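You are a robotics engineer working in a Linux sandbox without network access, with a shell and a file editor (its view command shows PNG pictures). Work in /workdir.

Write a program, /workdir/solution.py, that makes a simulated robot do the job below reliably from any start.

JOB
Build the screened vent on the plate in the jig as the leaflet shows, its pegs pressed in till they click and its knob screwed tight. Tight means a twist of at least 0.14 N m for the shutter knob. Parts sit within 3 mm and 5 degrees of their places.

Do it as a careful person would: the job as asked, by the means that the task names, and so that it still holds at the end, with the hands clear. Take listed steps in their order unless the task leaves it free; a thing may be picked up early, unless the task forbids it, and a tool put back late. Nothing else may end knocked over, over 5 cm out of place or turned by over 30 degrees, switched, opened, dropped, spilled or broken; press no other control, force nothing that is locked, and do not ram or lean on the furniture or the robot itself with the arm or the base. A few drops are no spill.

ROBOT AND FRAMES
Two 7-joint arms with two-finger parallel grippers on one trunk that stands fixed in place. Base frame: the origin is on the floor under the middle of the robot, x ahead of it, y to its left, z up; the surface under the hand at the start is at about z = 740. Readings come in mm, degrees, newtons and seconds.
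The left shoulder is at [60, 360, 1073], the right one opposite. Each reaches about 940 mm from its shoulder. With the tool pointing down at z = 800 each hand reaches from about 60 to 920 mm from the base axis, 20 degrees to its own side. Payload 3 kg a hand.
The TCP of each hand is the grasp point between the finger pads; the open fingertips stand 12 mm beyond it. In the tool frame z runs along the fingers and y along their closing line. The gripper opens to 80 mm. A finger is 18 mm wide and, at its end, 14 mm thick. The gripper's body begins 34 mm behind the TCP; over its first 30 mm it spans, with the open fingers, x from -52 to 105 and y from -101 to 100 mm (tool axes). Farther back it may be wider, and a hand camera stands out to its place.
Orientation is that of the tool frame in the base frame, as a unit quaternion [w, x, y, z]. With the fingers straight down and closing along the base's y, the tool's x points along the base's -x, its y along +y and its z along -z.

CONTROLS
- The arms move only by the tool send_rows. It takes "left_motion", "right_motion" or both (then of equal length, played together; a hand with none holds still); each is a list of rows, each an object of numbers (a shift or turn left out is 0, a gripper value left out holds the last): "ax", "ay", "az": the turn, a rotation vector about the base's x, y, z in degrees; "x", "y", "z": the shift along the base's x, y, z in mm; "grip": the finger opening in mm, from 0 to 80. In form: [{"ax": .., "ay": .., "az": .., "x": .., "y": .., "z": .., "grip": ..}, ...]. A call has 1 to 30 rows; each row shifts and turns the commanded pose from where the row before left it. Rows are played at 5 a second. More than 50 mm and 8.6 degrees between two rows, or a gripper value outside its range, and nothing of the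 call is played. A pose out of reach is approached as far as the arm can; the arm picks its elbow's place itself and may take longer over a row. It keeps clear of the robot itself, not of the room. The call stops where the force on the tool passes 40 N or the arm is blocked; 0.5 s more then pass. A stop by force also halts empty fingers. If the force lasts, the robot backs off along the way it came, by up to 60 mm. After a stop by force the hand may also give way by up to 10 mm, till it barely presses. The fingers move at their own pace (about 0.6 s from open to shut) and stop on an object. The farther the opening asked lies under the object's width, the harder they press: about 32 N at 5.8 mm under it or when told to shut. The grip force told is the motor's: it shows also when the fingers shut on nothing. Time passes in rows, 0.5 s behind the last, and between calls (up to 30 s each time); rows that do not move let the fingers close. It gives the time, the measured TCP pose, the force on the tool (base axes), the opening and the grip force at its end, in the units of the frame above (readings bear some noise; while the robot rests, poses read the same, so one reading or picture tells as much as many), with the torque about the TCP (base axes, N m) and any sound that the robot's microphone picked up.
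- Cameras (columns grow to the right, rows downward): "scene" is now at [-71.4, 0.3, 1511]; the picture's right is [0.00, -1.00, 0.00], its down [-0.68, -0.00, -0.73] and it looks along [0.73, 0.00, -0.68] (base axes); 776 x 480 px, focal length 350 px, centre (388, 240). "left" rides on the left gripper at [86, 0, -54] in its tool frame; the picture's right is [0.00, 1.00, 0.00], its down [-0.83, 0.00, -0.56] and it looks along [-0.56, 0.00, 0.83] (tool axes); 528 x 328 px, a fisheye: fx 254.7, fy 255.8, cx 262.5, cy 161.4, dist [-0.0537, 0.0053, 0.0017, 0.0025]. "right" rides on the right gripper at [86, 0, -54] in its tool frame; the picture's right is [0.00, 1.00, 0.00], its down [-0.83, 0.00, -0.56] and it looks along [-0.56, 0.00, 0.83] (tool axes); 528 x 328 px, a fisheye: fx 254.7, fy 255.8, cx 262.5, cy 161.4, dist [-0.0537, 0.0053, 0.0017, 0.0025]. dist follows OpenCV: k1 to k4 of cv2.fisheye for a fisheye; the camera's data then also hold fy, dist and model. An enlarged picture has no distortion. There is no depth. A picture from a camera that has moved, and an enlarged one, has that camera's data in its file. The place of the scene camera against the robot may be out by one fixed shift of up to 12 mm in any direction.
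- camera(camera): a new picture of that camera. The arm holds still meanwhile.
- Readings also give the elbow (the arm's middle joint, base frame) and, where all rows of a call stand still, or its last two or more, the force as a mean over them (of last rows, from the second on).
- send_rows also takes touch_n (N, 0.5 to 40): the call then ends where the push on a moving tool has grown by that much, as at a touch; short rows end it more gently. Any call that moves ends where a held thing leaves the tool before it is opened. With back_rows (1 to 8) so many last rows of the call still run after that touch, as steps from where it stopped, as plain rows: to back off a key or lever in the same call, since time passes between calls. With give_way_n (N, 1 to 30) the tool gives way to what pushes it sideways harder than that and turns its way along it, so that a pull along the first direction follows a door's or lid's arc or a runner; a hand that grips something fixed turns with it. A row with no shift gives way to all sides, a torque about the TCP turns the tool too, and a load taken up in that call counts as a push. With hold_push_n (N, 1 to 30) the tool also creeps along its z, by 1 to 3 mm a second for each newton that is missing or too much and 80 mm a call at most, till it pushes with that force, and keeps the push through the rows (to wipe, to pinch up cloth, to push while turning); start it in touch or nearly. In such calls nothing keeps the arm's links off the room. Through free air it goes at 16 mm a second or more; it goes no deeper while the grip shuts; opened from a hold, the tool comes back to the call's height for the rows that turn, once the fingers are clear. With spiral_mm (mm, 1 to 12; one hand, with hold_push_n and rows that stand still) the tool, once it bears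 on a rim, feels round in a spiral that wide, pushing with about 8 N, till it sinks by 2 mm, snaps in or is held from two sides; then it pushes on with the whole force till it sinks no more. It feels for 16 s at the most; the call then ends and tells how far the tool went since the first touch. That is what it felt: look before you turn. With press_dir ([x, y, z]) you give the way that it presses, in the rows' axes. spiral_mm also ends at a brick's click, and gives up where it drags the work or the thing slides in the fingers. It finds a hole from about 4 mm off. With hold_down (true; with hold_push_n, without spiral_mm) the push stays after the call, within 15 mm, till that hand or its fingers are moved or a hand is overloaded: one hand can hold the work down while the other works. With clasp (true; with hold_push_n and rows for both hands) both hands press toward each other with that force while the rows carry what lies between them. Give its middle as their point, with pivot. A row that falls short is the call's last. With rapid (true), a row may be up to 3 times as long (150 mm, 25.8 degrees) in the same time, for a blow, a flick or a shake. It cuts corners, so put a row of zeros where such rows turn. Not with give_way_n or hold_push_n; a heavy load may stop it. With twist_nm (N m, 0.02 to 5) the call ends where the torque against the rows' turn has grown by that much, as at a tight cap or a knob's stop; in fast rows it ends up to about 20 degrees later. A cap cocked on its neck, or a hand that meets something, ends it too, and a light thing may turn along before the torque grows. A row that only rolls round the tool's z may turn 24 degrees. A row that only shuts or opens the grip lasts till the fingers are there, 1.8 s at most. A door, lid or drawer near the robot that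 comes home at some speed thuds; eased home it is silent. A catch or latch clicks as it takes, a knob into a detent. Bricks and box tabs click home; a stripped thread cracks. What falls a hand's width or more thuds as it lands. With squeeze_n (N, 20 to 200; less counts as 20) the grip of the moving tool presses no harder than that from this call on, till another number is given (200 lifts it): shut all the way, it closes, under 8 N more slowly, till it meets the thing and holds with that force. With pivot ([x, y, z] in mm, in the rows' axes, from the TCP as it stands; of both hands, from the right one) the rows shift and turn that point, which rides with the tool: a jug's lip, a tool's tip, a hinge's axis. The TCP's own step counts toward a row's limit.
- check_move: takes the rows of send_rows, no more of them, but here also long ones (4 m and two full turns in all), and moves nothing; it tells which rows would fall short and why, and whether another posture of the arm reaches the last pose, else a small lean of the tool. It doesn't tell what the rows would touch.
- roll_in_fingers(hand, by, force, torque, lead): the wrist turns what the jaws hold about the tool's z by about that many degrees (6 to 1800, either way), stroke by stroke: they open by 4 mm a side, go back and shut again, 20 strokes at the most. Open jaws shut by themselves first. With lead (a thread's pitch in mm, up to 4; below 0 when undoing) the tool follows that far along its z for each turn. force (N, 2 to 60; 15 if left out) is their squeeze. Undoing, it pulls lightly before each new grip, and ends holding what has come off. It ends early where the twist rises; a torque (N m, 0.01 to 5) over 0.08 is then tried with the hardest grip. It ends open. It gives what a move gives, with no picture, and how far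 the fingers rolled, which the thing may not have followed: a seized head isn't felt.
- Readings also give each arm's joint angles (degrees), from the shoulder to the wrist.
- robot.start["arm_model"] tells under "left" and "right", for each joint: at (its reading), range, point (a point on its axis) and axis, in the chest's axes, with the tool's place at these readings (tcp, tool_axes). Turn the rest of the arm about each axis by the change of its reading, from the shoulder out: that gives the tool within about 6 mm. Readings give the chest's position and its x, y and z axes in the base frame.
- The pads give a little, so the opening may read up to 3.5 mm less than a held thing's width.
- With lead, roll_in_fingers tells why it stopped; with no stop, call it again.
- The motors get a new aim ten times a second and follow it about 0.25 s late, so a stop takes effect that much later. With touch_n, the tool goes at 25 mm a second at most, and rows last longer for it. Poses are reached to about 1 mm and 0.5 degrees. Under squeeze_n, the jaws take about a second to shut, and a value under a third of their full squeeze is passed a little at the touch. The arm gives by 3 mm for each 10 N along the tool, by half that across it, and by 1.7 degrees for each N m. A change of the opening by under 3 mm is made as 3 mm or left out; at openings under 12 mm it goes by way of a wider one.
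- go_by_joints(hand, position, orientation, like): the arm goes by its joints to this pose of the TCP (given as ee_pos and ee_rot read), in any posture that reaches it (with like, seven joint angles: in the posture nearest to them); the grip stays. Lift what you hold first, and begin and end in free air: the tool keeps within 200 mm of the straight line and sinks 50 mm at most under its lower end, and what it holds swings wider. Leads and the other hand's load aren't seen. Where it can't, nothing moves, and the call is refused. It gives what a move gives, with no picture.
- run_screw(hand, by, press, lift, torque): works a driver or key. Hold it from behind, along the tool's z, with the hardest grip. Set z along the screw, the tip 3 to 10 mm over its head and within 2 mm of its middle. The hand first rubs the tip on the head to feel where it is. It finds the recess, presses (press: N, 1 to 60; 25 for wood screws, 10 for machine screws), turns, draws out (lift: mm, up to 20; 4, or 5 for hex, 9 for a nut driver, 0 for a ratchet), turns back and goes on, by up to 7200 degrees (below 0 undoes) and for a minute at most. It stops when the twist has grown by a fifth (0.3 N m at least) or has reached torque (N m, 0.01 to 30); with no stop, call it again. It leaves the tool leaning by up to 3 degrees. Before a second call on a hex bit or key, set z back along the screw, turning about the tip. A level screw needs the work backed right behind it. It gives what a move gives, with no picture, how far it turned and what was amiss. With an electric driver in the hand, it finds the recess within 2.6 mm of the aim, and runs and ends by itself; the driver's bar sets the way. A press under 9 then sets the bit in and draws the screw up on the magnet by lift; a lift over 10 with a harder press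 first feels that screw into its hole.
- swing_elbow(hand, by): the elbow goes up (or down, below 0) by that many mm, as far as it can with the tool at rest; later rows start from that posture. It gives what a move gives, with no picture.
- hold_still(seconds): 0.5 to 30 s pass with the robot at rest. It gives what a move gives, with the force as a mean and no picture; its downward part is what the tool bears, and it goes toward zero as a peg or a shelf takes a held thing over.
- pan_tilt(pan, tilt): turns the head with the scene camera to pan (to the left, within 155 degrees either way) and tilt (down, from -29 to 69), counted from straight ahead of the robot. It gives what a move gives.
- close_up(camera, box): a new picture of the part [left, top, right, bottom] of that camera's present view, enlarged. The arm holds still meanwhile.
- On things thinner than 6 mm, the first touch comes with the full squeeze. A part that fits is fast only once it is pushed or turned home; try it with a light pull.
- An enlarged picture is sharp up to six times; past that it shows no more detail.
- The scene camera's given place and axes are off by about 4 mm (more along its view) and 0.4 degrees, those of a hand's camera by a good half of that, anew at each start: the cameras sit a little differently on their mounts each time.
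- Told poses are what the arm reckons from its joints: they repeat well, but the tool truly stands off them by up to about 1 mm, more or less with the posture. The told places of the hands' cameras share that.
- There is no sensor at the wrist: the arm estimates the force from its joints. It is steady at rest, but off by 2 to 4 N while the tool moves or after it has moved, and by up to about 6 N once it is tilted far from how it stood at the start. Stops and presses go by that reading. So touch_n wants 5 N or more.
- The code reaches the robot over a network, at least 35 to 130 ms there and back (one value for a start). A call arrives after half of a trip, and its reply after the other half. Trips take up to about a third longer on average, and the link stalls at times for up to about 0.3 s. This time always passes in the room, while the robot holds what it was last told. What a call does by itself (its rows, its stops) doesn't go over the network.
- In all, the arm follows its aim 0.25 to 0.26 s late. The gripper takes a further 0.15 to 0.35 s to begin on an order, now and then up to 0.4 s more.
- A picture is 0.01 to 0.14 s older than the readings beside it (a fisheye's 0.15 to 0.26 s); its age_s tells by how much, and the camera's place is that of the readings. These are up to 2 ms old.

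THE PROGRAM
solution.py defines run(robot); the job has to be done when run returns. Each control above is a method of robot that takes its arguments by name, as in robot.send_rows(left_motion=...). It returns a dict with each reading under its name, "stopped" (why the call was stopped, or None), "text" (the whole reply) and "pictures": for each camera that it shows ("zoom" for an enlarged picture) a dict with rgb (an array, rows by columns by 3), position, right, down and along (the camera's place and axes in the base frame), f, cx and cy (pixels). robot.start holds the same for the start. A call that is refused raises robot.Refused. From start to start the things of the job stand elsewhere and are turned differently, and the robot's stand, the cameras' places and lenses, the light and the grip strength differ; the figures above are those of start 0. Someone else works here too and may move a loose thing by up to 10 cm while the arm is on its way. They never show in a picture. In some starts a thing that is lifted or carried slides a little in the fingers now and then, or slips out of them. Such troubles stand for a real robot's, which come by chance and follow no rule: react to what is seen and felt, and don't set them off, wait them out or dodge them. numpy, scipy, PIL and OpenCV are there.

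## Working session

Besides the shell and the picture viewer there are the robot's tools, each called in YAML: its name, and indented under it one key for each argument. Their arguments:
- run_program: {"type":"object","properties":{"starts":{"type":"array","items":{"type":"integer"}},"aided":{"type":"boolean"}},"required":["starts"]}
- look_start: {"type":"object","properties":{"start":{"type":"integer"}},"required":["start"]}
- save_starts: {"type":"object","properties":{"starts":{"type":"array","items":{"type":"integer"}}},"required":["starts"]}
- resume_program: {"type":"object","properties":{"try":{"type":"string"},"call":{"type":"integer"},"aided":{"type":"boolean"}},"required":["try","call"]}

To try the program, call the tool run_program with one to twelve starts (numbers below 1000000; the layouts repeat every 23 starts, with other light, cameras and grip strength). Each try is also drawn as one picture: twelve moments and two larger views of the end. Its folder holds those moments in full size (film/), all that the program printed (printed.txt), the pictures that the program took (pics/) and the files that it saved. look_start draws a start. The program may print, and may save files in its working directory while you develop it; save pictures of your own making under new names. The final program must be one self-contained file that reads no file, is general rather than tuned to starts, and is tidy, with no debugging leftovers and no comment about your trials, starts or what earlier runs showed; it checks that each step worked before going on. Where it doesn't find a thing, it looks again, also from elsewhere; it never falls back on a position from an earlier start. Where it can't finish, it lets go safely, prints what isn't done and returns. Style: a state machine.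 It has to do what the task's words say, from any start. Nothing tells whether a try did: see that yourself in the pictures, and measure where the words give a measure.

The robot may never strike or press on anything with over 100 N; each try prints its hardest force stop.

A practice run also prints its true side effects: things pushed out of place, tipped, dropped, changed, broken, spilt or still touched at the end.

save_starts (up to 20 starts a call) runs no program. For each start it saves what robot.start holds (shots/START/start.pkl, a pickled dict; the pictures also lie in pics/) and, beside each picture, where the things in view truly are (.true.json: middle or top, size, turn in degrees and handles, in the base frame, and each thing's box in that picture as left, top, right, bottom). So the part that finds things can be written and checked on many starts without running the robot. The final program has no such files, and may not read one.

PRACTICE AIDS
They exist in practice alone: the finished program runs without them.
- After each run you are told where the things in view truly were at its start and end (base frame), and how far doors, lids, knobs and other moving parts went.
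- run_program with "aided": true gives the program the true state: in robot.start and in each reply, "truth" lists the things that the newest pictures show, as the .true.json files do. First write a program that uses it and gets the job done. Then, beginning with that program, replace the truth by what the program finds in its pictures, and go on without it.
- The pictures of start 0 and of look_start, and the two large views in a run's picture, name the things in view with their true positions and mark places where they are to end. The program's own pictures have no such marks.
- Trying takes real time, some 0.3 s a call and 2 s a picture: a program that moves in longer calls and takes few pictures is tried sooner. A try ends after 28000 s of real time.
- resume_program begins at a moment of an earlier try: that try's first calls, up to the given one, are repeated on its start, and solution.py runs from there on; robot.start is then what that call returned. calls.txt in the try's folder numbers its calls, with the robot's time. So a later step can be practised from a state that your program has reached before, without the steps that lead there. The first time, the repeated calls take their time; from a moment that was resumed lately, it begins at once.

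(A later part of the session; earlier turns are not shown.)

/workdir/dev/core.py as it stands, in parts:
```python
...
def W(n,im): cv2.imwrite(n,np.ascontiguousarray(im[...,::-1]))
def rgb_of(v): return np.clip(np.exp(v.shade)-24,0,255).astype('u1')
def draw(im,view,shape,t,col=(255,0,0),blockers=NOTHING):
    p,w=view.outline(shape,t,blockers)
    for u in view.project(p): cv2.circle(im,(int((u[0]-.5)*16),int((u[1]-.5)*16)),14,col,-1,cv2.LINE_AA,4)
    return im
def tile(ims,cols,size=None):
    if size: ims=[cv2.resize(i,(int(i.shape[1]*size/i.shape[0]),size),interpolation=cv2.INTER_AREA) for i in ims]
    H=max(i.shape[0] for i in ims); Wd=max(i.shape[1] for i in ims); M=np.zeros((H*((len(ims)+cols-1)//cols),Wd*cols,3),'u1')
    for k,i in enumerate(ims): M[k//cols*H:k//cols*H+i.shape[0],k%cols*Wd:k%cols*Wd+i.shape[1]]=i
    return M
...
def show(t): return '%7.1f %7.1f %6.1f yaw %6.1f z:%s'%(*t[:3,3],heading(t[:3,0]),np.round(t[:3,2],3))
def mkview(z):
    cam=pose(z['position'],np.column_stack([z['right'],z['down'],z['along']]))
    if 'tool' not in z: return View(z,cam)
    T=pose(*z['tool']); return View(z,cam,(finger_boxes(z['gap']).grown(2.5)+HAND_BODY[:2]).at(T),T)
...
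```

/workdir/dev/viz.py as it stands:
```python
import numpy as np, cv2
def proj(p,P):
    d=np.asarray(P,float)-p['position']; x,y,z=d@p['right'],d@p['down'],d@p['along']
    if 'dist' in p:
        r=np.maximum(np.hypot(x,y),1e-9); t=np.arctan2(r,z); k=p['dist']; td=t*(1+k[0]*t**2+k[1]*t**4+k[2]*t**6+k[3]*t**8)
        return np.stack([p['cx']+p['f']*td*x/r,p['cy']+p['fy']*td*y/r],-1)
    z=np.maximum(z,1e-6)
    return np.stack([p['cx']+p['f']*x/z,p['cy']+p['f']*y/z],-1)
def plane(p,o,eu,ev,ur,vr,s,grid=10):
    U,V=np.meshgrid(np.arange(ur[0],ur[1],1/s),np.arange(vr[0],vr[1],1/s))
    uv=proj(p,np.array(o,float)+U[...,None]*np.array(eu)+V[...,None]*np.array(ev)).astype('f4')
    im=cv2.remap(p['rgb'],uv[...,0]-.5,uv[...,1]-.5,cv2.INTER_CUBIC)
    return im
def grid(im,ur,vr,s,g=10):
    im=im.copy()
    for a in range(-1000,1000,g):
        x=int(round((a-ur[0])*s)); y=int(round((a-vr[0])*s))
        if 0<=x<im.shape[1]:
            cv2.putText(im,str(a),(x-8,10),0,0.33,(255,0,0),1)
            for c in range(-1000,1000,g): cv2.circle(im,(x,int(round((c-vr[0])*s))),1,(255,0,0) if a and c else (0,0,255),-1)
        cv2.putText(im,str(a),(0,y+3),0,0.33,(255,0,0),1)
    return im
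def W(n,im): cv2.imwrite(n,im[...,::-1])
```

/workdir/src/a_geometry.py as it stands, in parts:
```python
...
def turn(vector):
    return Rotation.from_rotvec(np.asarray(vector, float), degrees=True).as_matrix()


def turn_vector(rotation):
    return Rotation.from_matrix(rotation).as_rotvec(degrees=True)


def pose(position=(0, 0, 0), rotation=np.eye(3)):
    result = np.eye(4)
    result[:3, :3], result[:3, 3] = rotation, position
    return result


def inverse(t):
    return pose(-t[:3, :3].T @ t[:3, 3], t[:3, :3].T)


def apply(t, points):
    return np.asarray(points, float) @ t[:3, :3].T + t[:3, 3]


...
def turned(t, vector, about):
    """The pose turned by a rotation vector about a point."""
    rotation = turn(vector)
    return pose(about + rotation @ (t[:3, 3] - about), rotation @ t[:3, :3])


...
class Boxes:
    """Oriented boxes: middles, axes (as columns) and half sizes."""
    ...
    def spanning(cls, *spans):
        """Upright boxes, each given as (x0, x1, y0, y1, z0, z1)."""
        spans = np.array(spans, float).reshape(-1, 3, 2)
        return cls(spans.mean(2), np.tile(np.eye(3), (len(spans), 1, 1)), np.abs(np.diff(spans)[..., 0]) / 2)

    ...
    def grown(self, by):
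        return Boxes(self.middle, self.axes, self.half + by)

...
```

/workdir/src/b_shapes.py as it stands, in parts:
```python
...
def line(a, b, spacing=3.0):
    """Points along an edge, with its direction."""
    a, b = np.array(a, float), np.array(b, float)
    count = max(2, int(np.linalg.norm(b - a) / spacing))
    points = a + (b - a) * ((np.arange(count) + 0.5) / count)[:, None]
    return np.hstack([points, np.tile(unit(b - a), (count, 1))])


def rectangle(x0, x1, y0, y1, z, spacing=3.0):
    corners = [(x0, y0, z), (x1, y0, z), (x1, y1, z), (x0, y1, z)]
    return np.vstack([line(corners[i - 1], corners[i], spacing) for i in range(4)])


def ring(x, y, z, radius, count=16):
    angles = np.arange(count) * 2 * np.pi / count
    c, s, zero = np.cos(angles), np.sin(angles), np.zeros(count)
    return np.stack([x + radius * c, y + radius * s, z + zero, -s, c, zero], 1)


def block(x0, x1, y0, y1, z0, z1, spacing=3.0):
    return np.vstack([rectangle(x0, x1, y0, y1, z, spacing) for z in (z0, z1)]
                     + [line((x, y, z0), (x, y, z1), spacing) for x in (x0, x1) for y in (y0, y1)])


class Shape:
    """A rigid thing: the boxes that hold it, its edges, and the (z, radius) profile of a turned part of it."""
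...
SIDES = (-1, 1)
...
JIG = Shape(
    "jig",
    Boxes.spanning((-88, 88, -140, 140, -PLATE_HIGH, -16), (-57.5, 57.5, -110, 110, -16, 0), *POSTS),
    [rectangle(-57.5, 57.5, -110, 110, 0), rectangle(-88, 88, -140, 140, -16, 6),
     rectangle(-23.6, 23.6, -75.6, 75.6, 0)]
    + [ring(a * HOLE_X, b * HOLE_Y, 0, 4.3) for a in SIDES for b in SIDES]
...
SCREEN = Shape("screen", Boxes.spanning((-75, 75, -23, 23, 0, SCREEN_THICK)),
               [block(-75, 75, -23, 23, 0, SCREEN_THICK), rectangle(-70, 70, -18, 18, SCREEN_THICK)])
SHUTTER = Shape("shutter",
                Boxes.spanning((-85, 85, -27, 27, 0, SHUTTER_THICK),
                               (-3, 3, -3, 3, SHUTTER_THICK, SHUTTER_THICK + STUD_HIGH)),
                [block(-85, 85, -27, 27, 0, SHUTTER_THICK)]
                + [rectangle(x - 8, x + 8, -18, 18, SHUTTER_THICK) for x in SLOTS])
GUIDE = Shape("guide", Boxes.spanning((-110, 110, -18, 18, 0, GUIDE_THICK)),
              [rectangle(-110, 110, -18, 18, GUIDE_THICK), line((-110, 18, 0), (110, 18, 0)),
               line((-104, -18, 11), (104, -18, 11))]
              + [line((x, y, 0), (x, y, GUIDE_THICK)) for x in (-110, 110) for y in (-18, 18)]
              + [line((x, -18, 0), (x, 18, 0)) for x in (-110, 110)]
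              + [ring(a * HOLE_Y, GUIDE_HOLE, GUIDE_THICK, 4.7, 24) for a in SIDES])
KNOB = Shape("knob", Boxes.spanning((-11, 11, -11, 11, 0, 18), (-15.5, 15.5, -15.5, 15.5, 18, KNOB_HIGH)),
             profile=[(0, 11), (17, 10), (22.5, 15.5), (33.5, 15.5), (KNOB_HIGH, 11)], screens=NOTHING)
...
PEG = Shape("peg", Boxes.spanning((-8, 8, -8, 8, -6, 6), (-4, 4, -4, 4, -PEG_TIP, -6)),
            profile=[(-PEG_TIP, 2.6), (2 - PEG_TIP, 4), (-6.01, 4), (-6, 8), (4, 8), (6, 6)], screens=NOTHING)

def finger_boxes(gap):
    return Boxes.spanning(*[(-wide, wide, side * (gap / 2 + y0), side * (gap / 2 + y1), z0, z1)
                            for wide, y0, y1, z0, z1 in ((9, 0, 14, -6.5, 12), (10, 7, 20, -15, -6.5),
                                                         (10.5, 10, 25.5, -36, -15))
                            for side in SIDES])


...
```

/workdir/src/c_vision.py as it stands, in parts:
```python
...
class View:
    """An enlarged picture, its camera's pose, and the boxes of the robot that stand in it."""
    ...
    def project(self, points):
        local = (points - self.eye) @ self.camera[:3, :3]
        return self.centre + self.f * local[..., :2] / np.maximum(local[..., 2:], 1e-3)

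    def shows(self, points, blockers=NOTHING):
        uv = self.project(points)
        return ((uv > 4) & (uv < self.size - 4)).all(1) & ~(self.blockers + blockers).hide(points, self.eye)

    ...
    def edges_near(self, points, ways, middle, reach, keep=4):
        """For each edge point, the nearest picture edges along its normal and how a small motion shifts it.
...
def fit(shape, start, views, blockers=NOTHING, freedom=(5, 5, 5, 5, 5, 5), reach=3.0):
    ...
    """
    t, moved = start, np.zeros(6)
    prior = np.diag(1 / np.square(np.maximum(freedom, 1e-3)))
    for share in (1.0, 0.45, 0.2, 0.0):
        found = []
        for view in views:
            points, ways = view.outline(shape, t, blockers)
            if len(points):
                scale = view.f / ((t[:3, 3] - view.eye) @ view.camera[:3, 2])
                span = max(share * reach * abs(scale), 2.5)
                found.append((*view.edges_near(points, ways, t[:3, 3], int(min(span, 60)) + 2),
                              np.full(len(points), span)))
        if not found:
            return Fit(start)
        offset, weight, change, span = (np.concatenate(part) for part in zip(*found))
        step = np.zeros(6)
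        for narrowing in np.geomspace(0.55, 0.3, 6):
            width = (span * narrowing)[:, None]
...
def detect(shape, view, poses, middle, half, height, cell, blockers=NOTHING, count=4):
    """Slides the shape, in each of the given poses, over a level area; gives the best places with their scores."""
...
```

View /tmp/a.png

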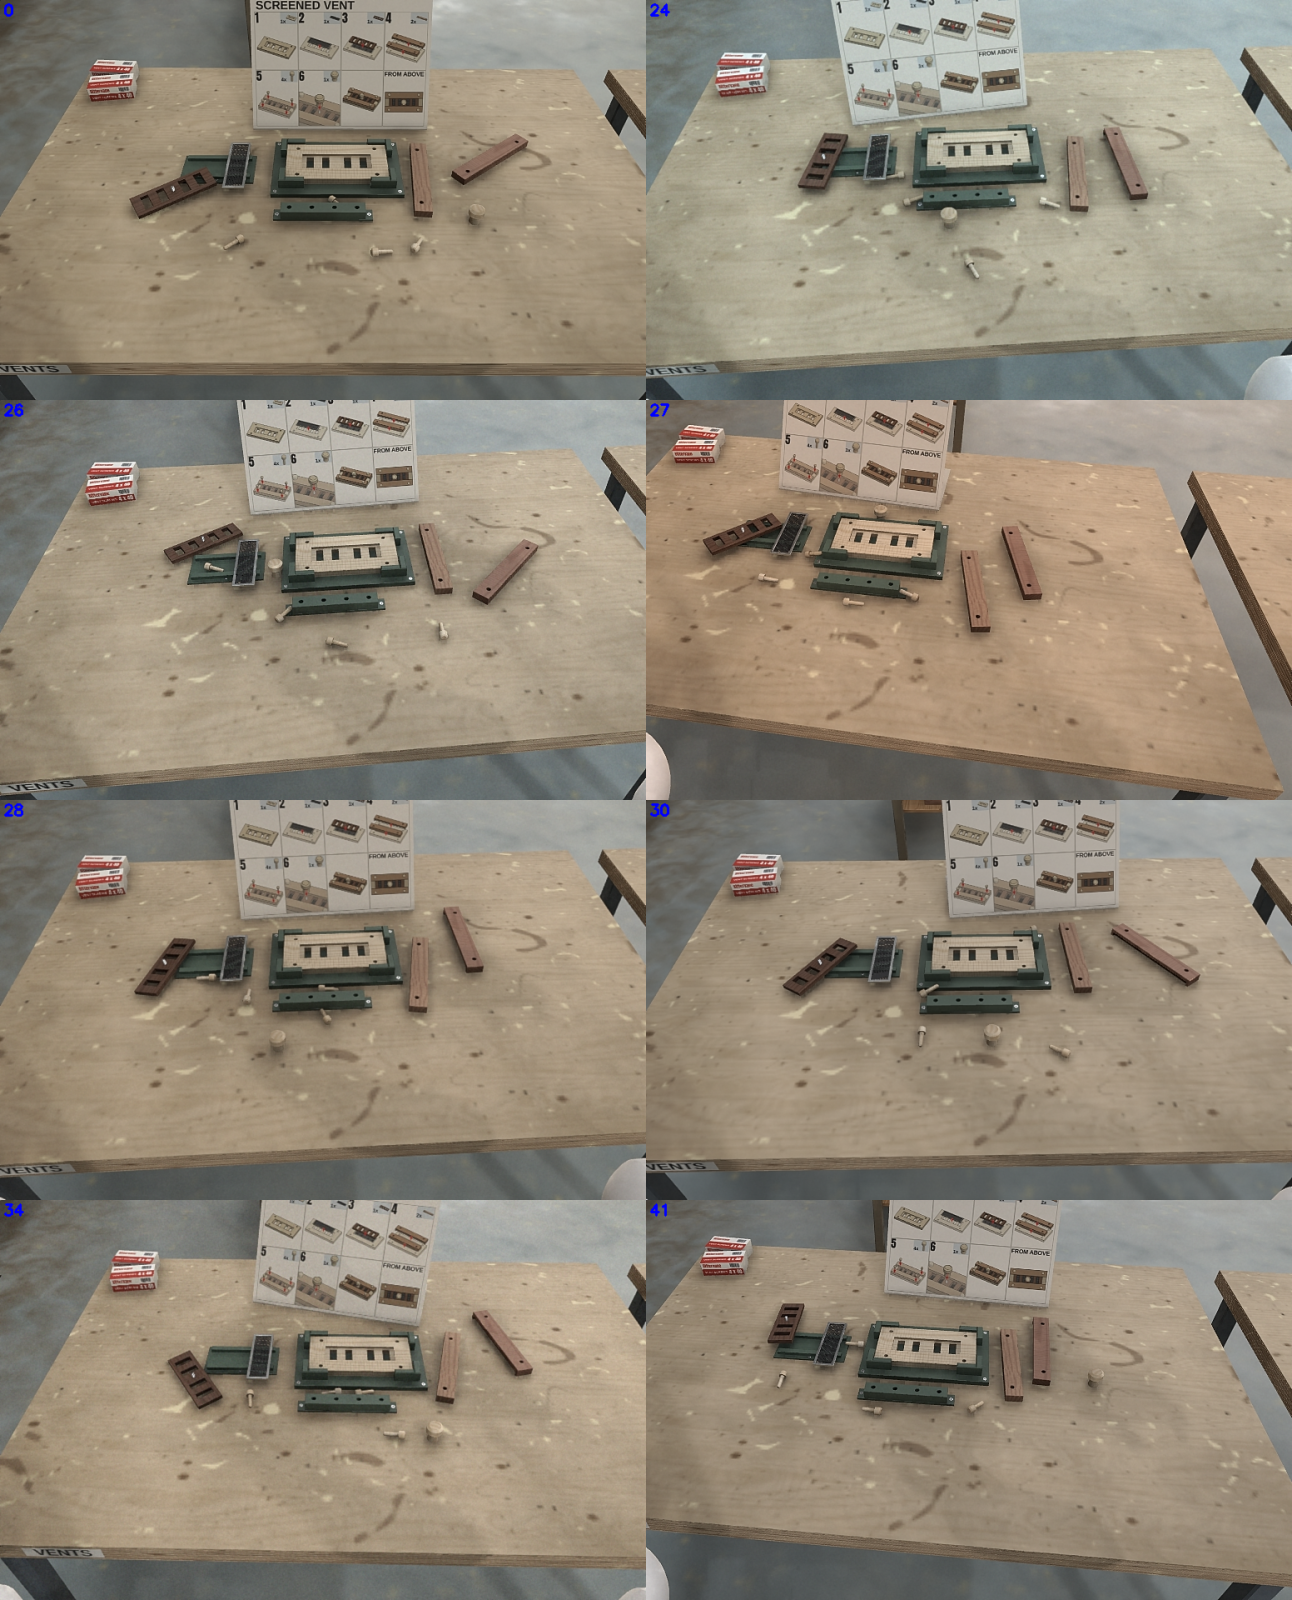

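```bash
cd /workdir && rm -f /tmp/a.png && python - <<'E'
s=open('src/c_vision.py').read()
s=s.replace("scale = view.f / ((t[:3, 3] - view.eye) @ view.camera[:3, 2])","scale = view.f / np.mean((points - view.eye) @ view.camera[:3, 2])")
s=s.replace("max(share * reach * abs(scale), 2.5)","max(share * reach * scale, 2.5)")
open('src/c_vision.py','w').write(s)
E
python /tmp/f1.py | tail -4
```

```text
24 0 0.37220205162099457 [-0.26695671  1.45280884  4.9317946 ] [-0.21619619  0.1228221   0.13300836]
24 3 0.23402128550000884 [ 0.65788044 -0.3228104   1.82367222] [ 0.27334131 -0.41020866  0.20442428]
0 0 0.40332099953965916 [-0.78748823 -0.67552351  0.49104142] [-0.2395935  -0.03245359  0.0350288 ]
0 3 0.47017405829184133 [-2.05346613  2.84272136  2.21292717] [-0.17449262 -0.12848695  0.09541097]
```

View /tmp/a.png

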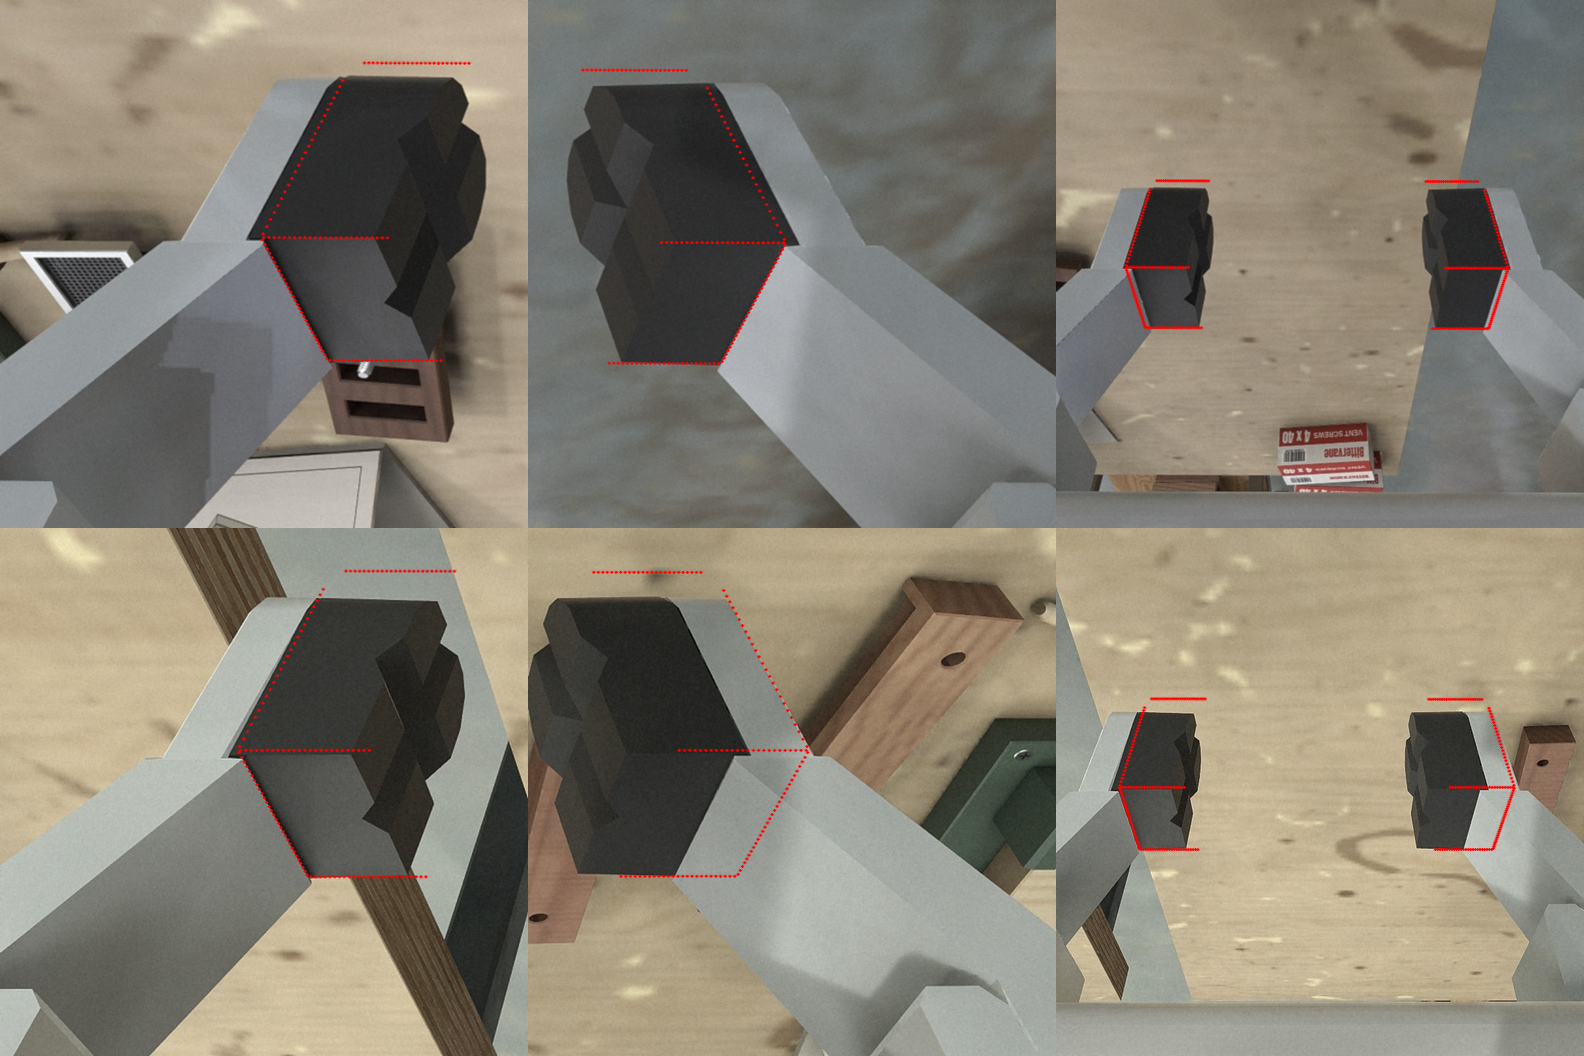

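```bash
cd /workdir && rm -f /tmp/a.png && cat > /tmp/f2.py <<'E'
import sys; sys.path.insert(0,'dev')
from core import *
D={f:pickle.load(open(f'data/{f}.pkl','rb')) for f in (0,24,26,27,28,30,34,41)}
MOUNT=pose((85.6,0,-55),turn(Y*-34.23)@np.column_stack([Y,-X,Z])); I=inverse(MOUNT)
# start, end (y from the pad's face), direction in which it may be corrected
E=[[(9,1.5,-6.5),(9,9,-6.5),Z],[(-9,1.5,-6.5),(-9,9,-6.5),X],[(8,10,-6.5),(-8,10,-6.5),Y],[(9,11,-6),(9,11,7),Y],[(8.5,2,10.3),(8.5,14,10.3),Z],[(9,15.5,-6),(9,15.5,7),Y]]
E=[[np.array(a,float) for a in e] for e in E]
def edges(gap,k):
    a,b,_=E[k]; return np.vstack([line((a+Y*gap/2)*[1,s,1],(b+Y*gap/2)*[1,s,1],.5) for s in SIDES])
def shape(gap,ks=None):
    e=np.vstack([edges(gap,k) for k in ks or range(len(E))])
    return Shape('f',Boxes.spanning((0,1,0,1,0,1)),[np.hstack([apply(I,e[:,:3]),e[:,3:]@I[:3,:3].T])],screens=NOTHING)
C=[[View(z,np.eye(4)) for z in d['fingers'][k:k+3]] for d in D.values() for k in (0,3)]
fr=(3,3,4,.25,.25,.25)
def multi(V):
    sh=shape(80)
    F=max((fit(sh,pose(p),V[:2],freedom=fr,reach=1.5) for p in itertools.product((-2.5,0,2.5),(-2.5,0,2.5),(-5,0,5))),key=lambda f:f.score)
    return F
Fs=[multi(V) for V in C]
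for it in range(8):
    Fs=[fit(shape(80),F.pose,V[:2],freedom=fr,reach=.8) for F,V in zip(Fs,C)] if it!=3 else [multi(V) for V in C]
    out=[]
    for k in range(len(E)):
        r={80:[],40:[]}
        for F,V in zip(Fs,C):
            for v,g in zip(V,(80,80,40)):
                e=edges(g,k); T=F.pose@I; p,w=apply(T,e[:,:3]),e[:,3:]@T[:3,:3].T; ok=v.shows(p)
                o,wt,ch=v.edges_near(p[ok],w[ok],np.zeros(3),int(v.f/110),1)
                dr=np.where(e[ok,1:2]>0,E[k][2],E[k][2]*[1,-1,1])@T[:3,:3].T
                d=(o[:,0]/(ch[:,:3]*dr).sum(1))[wt[:,0]>.3]
                if len(d)>4: r[g].append(np.median(d))
        m=np.median(r[80]); E[k][0]+=m*E[k][2]; E[k][1]+=m*E[k][2]; out.append('%.2f/%.2f(%.2f)'%(m,np.median(r[40]),np.std(r[80])))
    print(out)
P=np.array([[*F.pose[:3,3],*turn_vector(F.pose[:3,:3]),F.score] for F in Fs]); print(P.round(2)); print(P.mean(0).round(2),P.std(0).round(2))
for e in E: print(e[0].round(2),e[1].round(2))
W('/tmp/a.png',tile([draw(rgb_of(v),v,shape(g),Fs[3].pose) for v,g in zip(C[3],(80,80,40))],3,420))
E
python /tmp/f2.py
```

```text
['0.01/0.01(0.02)', '-0.06/-0.08(0.34)', '-0.02/-0.79(0.02)', '0.01/-0.68(0.03)', '-0.81/-0.87(0.06)', '0.55/-0.16(0.08)']
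['-0.00/0.00(0.02)', '-0.02/-0.04(0.32)', '-0.00/-0.79(0.01)', '-0.01/-0.70(0.04)', '0.01/-0.07(0.05)', '-0.01/-0.70(0.07)']
['0.00/0.00(0.02)', '-0.01/-0.03(0.34)', '-0.00/-0.79(0.01)', '-0.00/-0.70(0.04)', '0.00/-0.08(0.05)', '-0.01/-0.70(0.07)']
['0.00/0.01(0.02)', '-0.02/-0.02(0.33)', '-0.00/-0.81(0.01)', '-0.01/-0.70(0.04)', '-0.00/-0.09(0.05)', '-0.01/-0.69(0.07)']
['-0.00/0.00(0.02)', '-0.00/-0.01(0.34)', '-0.00/-0.80(0.01)', '-0.00/-0.70(0.04)', '-0.01/-0.09(0.05)', '-0.01/-0.69(0.07)']
['-0.00/0.00(0.02)', '-0.00/-0.02(0.34)', '-0.00/-0.80(0.01)', '-0.00/-0.69(0.04)', '-0.00/-0.08(0.05)', '-0.00/-0.69(0.07)']
['-0.00/0.00(0.02)', '-0.00/-0.02(0.34)', '-0.00/-0.78(0.01)', '-0.00/-0.69(0.04)', '-0.00/-0.08(0.05)', '-0.01/-0.69(0.07)']
['-0.00/0.00(0.02)', '-0.01/-0.02(0.34)', '-0.00/-0.78(0.01)', '-0.00/-0.69(0.04)', '-0.00/-0.08(0.05)', '-0.00/-0.69(0.07)']
[[-1.26 -0.48  0.3  -0.08  0.13 -0.06  0.73]
 [-1.93  3.09  2.    0.02 -0.21  0.07  0.79]
 [-0.72  1.66  4.71 -0.04  0.28  0.04  0.75]
 [-2.2   1.59  7.12 -0.07 -0.44  0.08  0.74]
 [-0.64  2.26  5.27 -0.21  0.18  0.19  0.71]
 [ 2.93 -0.85  3.54 -0.35 -0.15 -0.07  0.78]
 [-0.14 -1.71  1.96 -0.07 -0.13  0.03  0.81]
 [ 2.    2.39  5.11 -0.11 -0.33  0.07  0.78]
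 [ 0.25  0.49  4.3  -0.26  0.16 -0.23  0.77]
 [ 1.93  2.25  4.26 -0.25 -0.4   0.2   0.72]
 [ 0.49 -0.98  5.6  -0.    0.1   0.01  0.76]
 [-1.64  3.1  -3.01 -0.26 -0.17 -0.22  0.74]
 [-1.77  2.22  0.5  -0.42 -0.08 -0.15  0.77]
 [ 0.84  3.53  6.66 -0.25 -0.43  0.33  0.78]
 [ 1.95  1.51  2.97 -0.3   0.22  0.01  0.71]
 [ 1.21 -0.91  3.74 -0.12 -0.38 -0.06  0.76]]
[ 0.08  1.2   3.44 -0.17 -0.1   0.01  0.76] [1.57 1.64 2.53 0.13 0.25 0.15 0.03]
[ 9.    1.5  -6.49] [ 9.    9.   -6.49]
[-9.14  1.5  -6.5 ] [-9.14  9.   -6.5 ]
[ 8.    9.97 -6.5 ] [-8.    9.97 -6.5 ]
[ 9.   10.98 -6.  ] [ 9.   10.98  7.  ]
[8.5  2.   9.48] [ 8.5  14.    9.48]
[ 9. 16. -6.] [ 9. 16.  7.]
```

View /tmp/a.png

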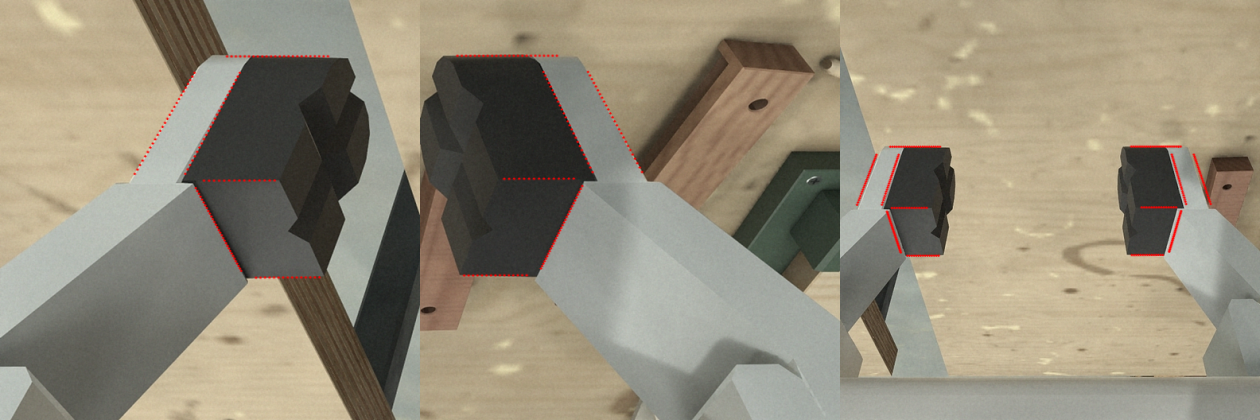

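```bash
cd /workdir && cat >> /tmp/f2.py <<'E'
print('----')
for rep in range(2):
    mean=np.array([[*F.pose[:3,3],*turn_vector(F.pose[:3,:3])] for F in Fs]).mean(0); Tm=MOUNT@pose(mean[:3],turn(mean[3:]))@I; s=0.965 if rep==0 else 1
    for e in E:
        for j in (0,1):
            q=apply(Tm,e[j]+Y*40); q[1]=e[j][1]+40; e[j]=MOUNT[:3,3]+s*(q-MOUNT[:3,3])-Y*40
    Fs=[multi(V) for V in C]
    r=[]
    for F,V in zip(Fs,C):
        G=fit(shape(40),F.pose,V[2:],freedom=(3,3,4,.01,.01,.01),reach=.8); r.append(G.pose[:3,3]-F.pose[:3,3])
    print(np.mean(r,0).round(2),np.std(r,0).round(2))
P=np.array([[*F.pose[:3,3],*turn_vector(F.pose[:3,:3]),F.score] for F in Fs]); print(P.mean(0).round(2),P.std(0).round(2))
for e in E: print(e[0].round(2),e[1].round(2))
E
python /tmp/f2.py | sed -n '/----/,$p'
```

```text
----
[0.   0.03 0.09] [0.06 0.04 0.07]
[0.   0.03 0.09] [0.06 0.04 0.07]
[ 0.02 -0.01 -0.07 -0.   -0.08  0.    0.76] [1.52 1.58 2.44 0.12 0.2  0.14 0.03]
[ 8.7   0.05 -6.29] [ 8.69  7.28 -6.27]
[-8.8   0.05 -6.35] [-8.82  7.28 -6.33]
[ 7.72  8.22 -6.28] [-7.72  8.22 -6.33]
[ 8.68  9.19 -5.79] [8.64 9.19 6.75]
[8.17 0.53 9.12] [ 8.15 12.11  9.15]
[ 8.67 14.04 -5.78] [ 8.63 14.04  6.77]
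```

```bash
cd /workdir && rm -f /tmp/a.png && cat >> /tmp/f2.py <<'E'
import viz
ims=[]
for c in (3,0):
    v=C[c][0]; T=Fs[c].pose@I; s=16
    U,V=np.meshgrid(np.arange(-13,13,1/s),np.arange(-10,16,1/s))
    uv=v.project(apply(T,np.dstack([U,np.full_like(U,-40),V]))).astype('f4')
    im=cv2.remap(rgb_of(v),uv[...,0]-.5,uv[...,1]-.5,cv2.INTER_CUBIC); im=np.clip(im*2.5,0,255).astype('u1')
    ims.append(viz.grid(im,(-13,13),(-10,16),s,2))
W('/tmp/a.png',tile(ims,2))
E
python /tmp/f2.py >/dev/null; ls runs/00[3-8]*/*.png | grep -v film
```

```text
runs/004_start0/c0.png
runs/004_start0/c1.png
runs/004_start0/c2.png
runs/004_start0/c3.png
runs/004_start0/c4.png
runs/004_start0/full.png
runs/004_start0/gend.png
runs/004_start0/guide.png
runs/004_start0/jigside.png
runs/004_start0/knob.png
runs/004_start0/peg.png
runs/004_start0/peg2.png
runs/004_start0/rackside.png
runs/004_start0/shutter.png
runs/004_start0/stand.png
runs/004_start0/top.png
runs/005_start0/knob.png
runs/005_start0/knobhand.png
runs/005_start0/under.png
runs/005_start0/under2.png
runs/005_start0/under3.png
runs/006_start0/g.png
runs/006_start0/g0.png
runs/006_start0/g1.png
runs/006_start0/gs.png
runs/006_start0/gs2.png
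runs/006_start0/kn.png
runs/006_start0/rack.png
runs/006_start0/ss.png
runs/006_start0/stand.png
runs/006_start0/stand0.png
runs/006_start0/stand1.png
```

View /tmp/a.png

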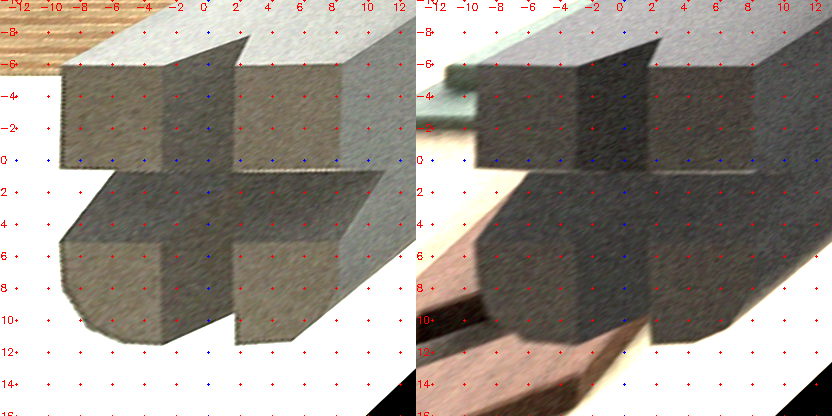

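```bash
cd /workdir
python - <<'E'
s=open('src/b_shapes.py').read()
i=s.index("def finger_boxes")
s=s[:i]+'''# The hand's shapes are given in the tool frame.
CAMERA_MOUNT = pose((85.6, 0, -55), turn(Y * -34.23) @ np.column_stack([Y, -X, Z]))
PALM = Boxes.spanning((-20, 20, -102, 102, -50, -34), (-31, 31, -104, 104, -125, -50), (-53, -28, -18, 18, -85, -44))
WRIST = Boxes.spanning((-50, 50, -85, 85, -190, -113), (-70, 70, -70, 70, -290, -190))
CAMERA_BODY = (Boxes.spanning((-15, 15, -14, 14, -27, 0)).at(CAMERA_MOUNT)
               + Boxes.spanning((20, 80, -6, 6, -98, -68)))


def finger_boxes(gap):
    steps = ((8.8, 0, 14, -6.4, 9), (6, 0, 14, 9, 11.5), (10, 7, 20, -15, -6.4), (10.5, 10, 25.5, -36, -15))
    return Boxes.spanning(*[(-wide, wide, side * (gap / 2 + y0), side * (gap / 2 + y1), z0, z1)
                            for wide, y0, y1, z0, z1 in steps for side in SIDES])


def hand_boxes(gap):
    return finger_boxes(gap) + PALM + WRIST + CAMERA_BODY


def finger_shape(gap):
    """The edges of the fingertips, in the frame of the hand's camera."""
    ends = np.array([((8.75, 0.5, -6.3), (8.75, 7.3, -6.3)), ((-8.75, 0.5, -6.3), (-8.75, 7.3, -6.3)),
                     ((7.7, 8.22, -6.3), (-7.7, 8.22, -6.3)), ((8.7, 9.2, -5.8), (8.7, 9.2, 6.7)),
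                     ((8.2, 0.5, 9.1), (8.2, 12, 9.1)), ((8.7, 14.04, -5.8), (8.7, 14.04, 6.7))]) + Y * gap / 2
    seen = inverse(CAMERA_MOUNT)
    return Shape("fingers", finger_boxes(gap).at(seen),
                 [line(*apply(seen, pair * [1, side, 1]), 0.5) for pair in ends for side in SIDES], screens=NOTHING)
'''
open('src/b_shapes.py','w').write(s)
s=open('dev/core.py').read()
i=s.index("def mkview")
s=s[:i]+'''def campose(z): return pose(z['position'],np.column_stack([z['right'],z['down'],z['along']]))
def calib(zs):
    V=[View(z,np.eye(4)) for z in zs]; sh=finger_shape(80)
    F=max((fit(sh,pose(p),V,freedom=(3,3,4,.25,.25,.25),reach=1.5) for p in itertools.product((-2.5,0,2.5),(-2.5,0,2.5),(-5,0,5))),key=lambda f:f.score)
    return inverse(fit(sh,F.pose,V,freedom=(3,3,4,.25,.25,.25),reach=.8).pose)
def mkview(z,C=np.eye(4)):
    cam=campose(z)
    if 'tool' not in z: return View(z,cam)
    T=cam@inverse(CAMERA_MOUNT); return View(z,cam@C,(finger_boxes(z['gap']).grown(.7)+PALM[:2]).at(T),T)
np.set_printoptions(suppress=True,linewidth=160)
'''
open('dev/core.py','w').write(s)
E
cat > /tmp/m1.py <<'E'
import sys; sys.path.insert(0,'dev')
from core import *
def poses(sh):
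    if sh is PEG: return [pose((0,0,748),turn(Z*a)@turn(Y*82)) for a in range(0,360,8)],748,1.0
    if sh is KNOB: return [pose((0,0,740))],772,1.0
    if sh is JIG: return [pose((0,0,768),turn(Z*a)) for a in range(-10,11,2)],768,2.0
    z={SCREEN:754,SHUTTER:747,GUIDE:740}[sh]
    return [pose((0,0,z),turn(Z*a)) for a in np.arange(0,360 if sh is GUIDE else 180,2)],z+sh.boxes.half[0,2]*2,2.0
S={'insect screen':SCREEN,'slotted shutter':SHUTTER,'rebated guide':GUIDE,'headed peg':PEG,'shutter knob':KNOB,'vent plate':JIG}
out=[]
for f in (0,24,26,27,28,30,34,41):
    d=pickle.load(open(f'data/{f}.pkl','rb')); C={'left':calib(d['fingers'][:2]),'right':calib(d['fingers'][3:5])}
    for z in d['looks']:
        v=mkview(z,C[z['hand']]); sh=S[z['thing']['name']]; c=np.array(z['thing']['centre'])
        ps,h,cell=poses(sh); t=detect(sh,v,ps,c,(30,30),h,cell)[0][1]
        if sh is SHUTTER: F=max((fit(sh,turned(t,t[:3,0]*a+t[:3,1]*b,t[:3,3]),[v]) for a in (-8,0,8) for b in (-6,0,6)),key=lambda f:f.score)
        elif sh in (GUIDE,KNOB): F=fit(sh,t,[v],freedom=(5,5,3,.1,.1,5))
        else: F=fit(sh,t,[v])
        mid={PEG:-15,KNOB:18.5,GUIDE:9,SHUTTER:11,SCREEN:2.5,JIG:-8}[sh]
        e=apply(F.pose,Z*mid)-c; out.append((f,sh.name,z,C[z['hand']],F.pose,F.score,e,e@v.tool[:3,:3]))
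pickle.dump(out,open('/tmp/looks.pkl','wb'))
for n in ('jig','screen','shutter','guide','knob','peg'):
    R=[o for o in out if o[1]==n]; e=np.array([o[6] for o in R]); et=np.array([o[7] for o in R])
    print(n,len(R),'score',np.round(np.percentile([o[5] for o in R],[0,50,100]),2),'err',np.median(e,0).round(2),e.std(0).round(2),'tool',np.median(et,0).round(2),'max',np.abs(e).max(0).round(1))
E
python /tmp/m1.py
```

```text
jig 7 score [0.7  0.74 0.78] err [-0.43 -0.5  -0.09] [0.49 0.5  0.65] tool [-0.3   0.65 -0.43] max [0.8 1.5 1.4]
screen 8 score [0.84 0.88 0.89] err [-0.43 -0.24 -0.22] [0.27 0.56 0.38] tool [-0.42  0.32 -0.06] max [1.  1.  0.7]
shutter 8 score [0.55 0.59 0.64] err [-1.    0.13 -1.21] [0.73 0.64 1.16] tool [-1.47  0.01  0.72] max [2.5 1.1 2. ]
guide 16 score [0.45 0.57 0.68] err [-0.12 -0.97 -0.65] [0.62 0.7  0.97] tool [-0.41  0.9   0.53] max [1.3 2.2 3.1]
knob 8 score [0.59 0.69 0.77] err [-0.47  0.01  0.5 ] [0.45 0.59 0.67] tool [-0.28  0.13 -0.51] max [1.1 1.3 1.9]
peg 32 score [0.35 0.49 0.59] err [-0.74 -0.08 -1.72] [0.86 0.89 3.36] tool [-1.3   0.26  1.23] max [3.3 2.  8. ]
```

```bash
cd /workdir && rm -f /tmp/a.png && cat > /tmp/m2.py <<'E'
import sys; sys.path.insert(0,'dev')
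from core import *
cv2.setNumThreads(1)
L=pickle.load(open('/tmp/looks.pkl','rb'))
def shutter(p): return Shape('s',Boxes.spanning((-85,85,-27,27,0,p['T'])),[block(-85,85,-27,27,0,p['T'])]+[rectangle(x-p['w'],x+p['w'],-p['l'],p['l'],p['T']) for x in (p['a'],-p['a'],p['b'],-p['b'])])
def guide(p): return Shape('g',Boxes.spanning((-110,110,-18,18,0,18)),[rectangle(-110,110,-18,18,18),line((-110,18,0),(110,18,0)),line((-p['e'],-18,p['h']),(p['e'],-18,p['h']))]+[line((x,y,0),(x,y,18)) for x in (-110,110) for y in (-18,18)]+[line((x,-18,0),(x,18,0)) for x in (-110,110)]+[line((x*p['e'],-18,0),(x*p['e'],-18,p['h']),1) for x in SIDES]+[ring(a*p['x'],p['y'],18,p['r'],24) for a in SIDES])
def knob(p): return Shape('k',KNOB.boxes,profile=[(0,p['r0']),(p['z1'],p['r1']),(p['z2'],p['r2']),(p['z3'],p['r2']),(37,p['r4'])],screens=NOTHING)
def peg(p): return Shape('p',PEG.boxes,profile=[(-36,p['r0']),(p['z1'],p['r']),(p['z2']-.01,p['r']),(p['z2'],8),(p['z3'],8),(6,p['r4'])],screens=NOTHING)
def jig(p): return Shape('j',JIG.boxes,[rectangle(-57.5,57.5,-110,110,0),rectangle(-p['bx'],p['bx'],-p['by'],p['by'],-16,6),rectangle(-p['px'],p['px'],-p['py'],p['py'],0)]+[ring(a*p['hx'],b*p['hy'],0,p['r']) for a in SIDES for b in SIDES]+[rectangle(-p['l'],p['l'],y-p['w'],y+p['w'],p['d']) for y in (p['a'],-p['a'],p['b'],-p['b'])],screens=JIG.screens.grown(.15))
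J={'shutter':(shutter,dict(T=10,w=8,l=18,a=25,b=59)),'guide':(guide,dict(e=104,h=11,x=85,y=3.5,r=4.7)),'knob':(knob,dict(r0=11,z1=17,r1=10,z2=22.5,r2=15.5,z3=33.5,r4=11)),'peg':(peg,dict(r0=2.6,z1=-34,r=4,z2=-6,z3=4,r4=6)),'jig':(jig,dict(bx=88,by=140,px=23.6,py=75.6,hx=43,hy=85,r=4.3,l=18,w=8,d=-5.5,a=25,b=59))}
n=sys.argv[1]; mk,p=J[n]
R=[o for o in L if o[1]==n and (n!='peg' or abs(o[6][2])<4)][:14]; V=[mkview(o[2],o[3]) for o in R]; T=[o[4] for o in R]
def sc(p):
    sh=mk(p); F=[fit(sh,t,[v],reach=1,freedom=(5,5,2,.1,.1,5) if n in('guide','knob') else (2,2,2,3,3,3)) for t,v in zip(T,V)]
    return np.mean([f.score for f in F]),[f.pose for f in F]
best,T=sc(p); print(n,round(best,3))
for step in (1.5,.7,.3,.3,.12):
    for k in p:
        for sg in (1,-1):
            while True:
                q=dict(p); q[k]+=sg*step; s,T2=sc(q)
                if s>best+.0005: best,p,T=s,q,T2
                else: break
print(n,round(best,3),{k:round(v,2) for k,v in p.items()})
ims=[]
for v,t in list(zip(V,T))[:3]:
    im=rgb_of(v); ims.append(draw(im,v,mk(p),t))
W(f'/tmp/m_{n}.png',tile(ims,3))
E
nproc; for n in shutter guide knob peg jig; do OMP_NUM_THREADS=1 python /tmp/m2.py $n & done; wait
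```

```text
2
shutter 0.592
shutter 0.64 {'T': 10.3, 'w': 7.2, 'l': 17.88, 'a': 25, 'b': 58.7}
knob 0.69
knob 0.691 {'r0': 11, 'z1': 17, 'r1': 10, 'z2': 22.5, 'r2': 15.5, 'z3': 33.38, 'r4': 11}
guide 0.559
guide 0.601 {'e': 102.5, 'h': 11, 'x': 85.4, 'y': 3.5, 'r': 4.12}
peg 0.497
peg 0.542 {'r0': 2.6, 'z1': -34.18, 'r': 4, 'z2': -5.3, 'z3': 5.92, 'r4': 2.7}
jig 0.739
jig 0.794 {'bx': 88, 'by': 139.88, 'px': 23.6, 'py': 75.6, 'hx': 43, 'hy': 85, 'r': 3.5, 'l': 17.6, 'w': 7.48, 'd': -8.6, 'a': 24.3, 'b': 59}
```

```bash
cd /workdir && rm -f /tmp/a.png && cat > /tmp/m3.py <<'E'
import sys; sys.path.insert(0,'dev')
from core import *
import viz
L=pickle.load(open('/tmp/looks.pkl','rb'))
def rect(o,ur,vr,z,s,g):
    v=mkview(o[2],o[3]); U,V=np.meshgrid(np.arange(*ur,1/s),np.arange(*vr,1/s))
    uv=v.project(apply(o[4],np.dstack([U,V,np.full_like(U,z)]))).astype('f4')
    return viz.grid(cv2.remap(rgb_of(v),uv[...,0]-.5,uv[...,1]-.5,cv2.INTER_CUBIC),ur,vr,s,g)
g=lambda n,k=0:[o for o in L if o[1]==n][k]
ims=[rect(g('shutter',1),(-10,90),(-35,35),10,5,10),rect(g('jig',1),(-30,70),(45,115),0,5,10),rect(g('guide',2),(70,115),(-15,20),18,10,5)]
for k in (0,5,9):
    o=g('peg',k); v=mkview(o[2],o[3]); c=v.project(apply(o[4],Z*-15)).astype(int); im=rgb_of(v)[max(0,c[1]-130):c[1]+130,max(0,c[0]-130):c[0]+130]; ims.append(cv2.resize(im,(350,350),interpolation=cv2.INTER_CUBIC))
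W('/tmp/a.png',tile(ims,3))
E
python /tmp/m3.py
```

```text
(no output)
```

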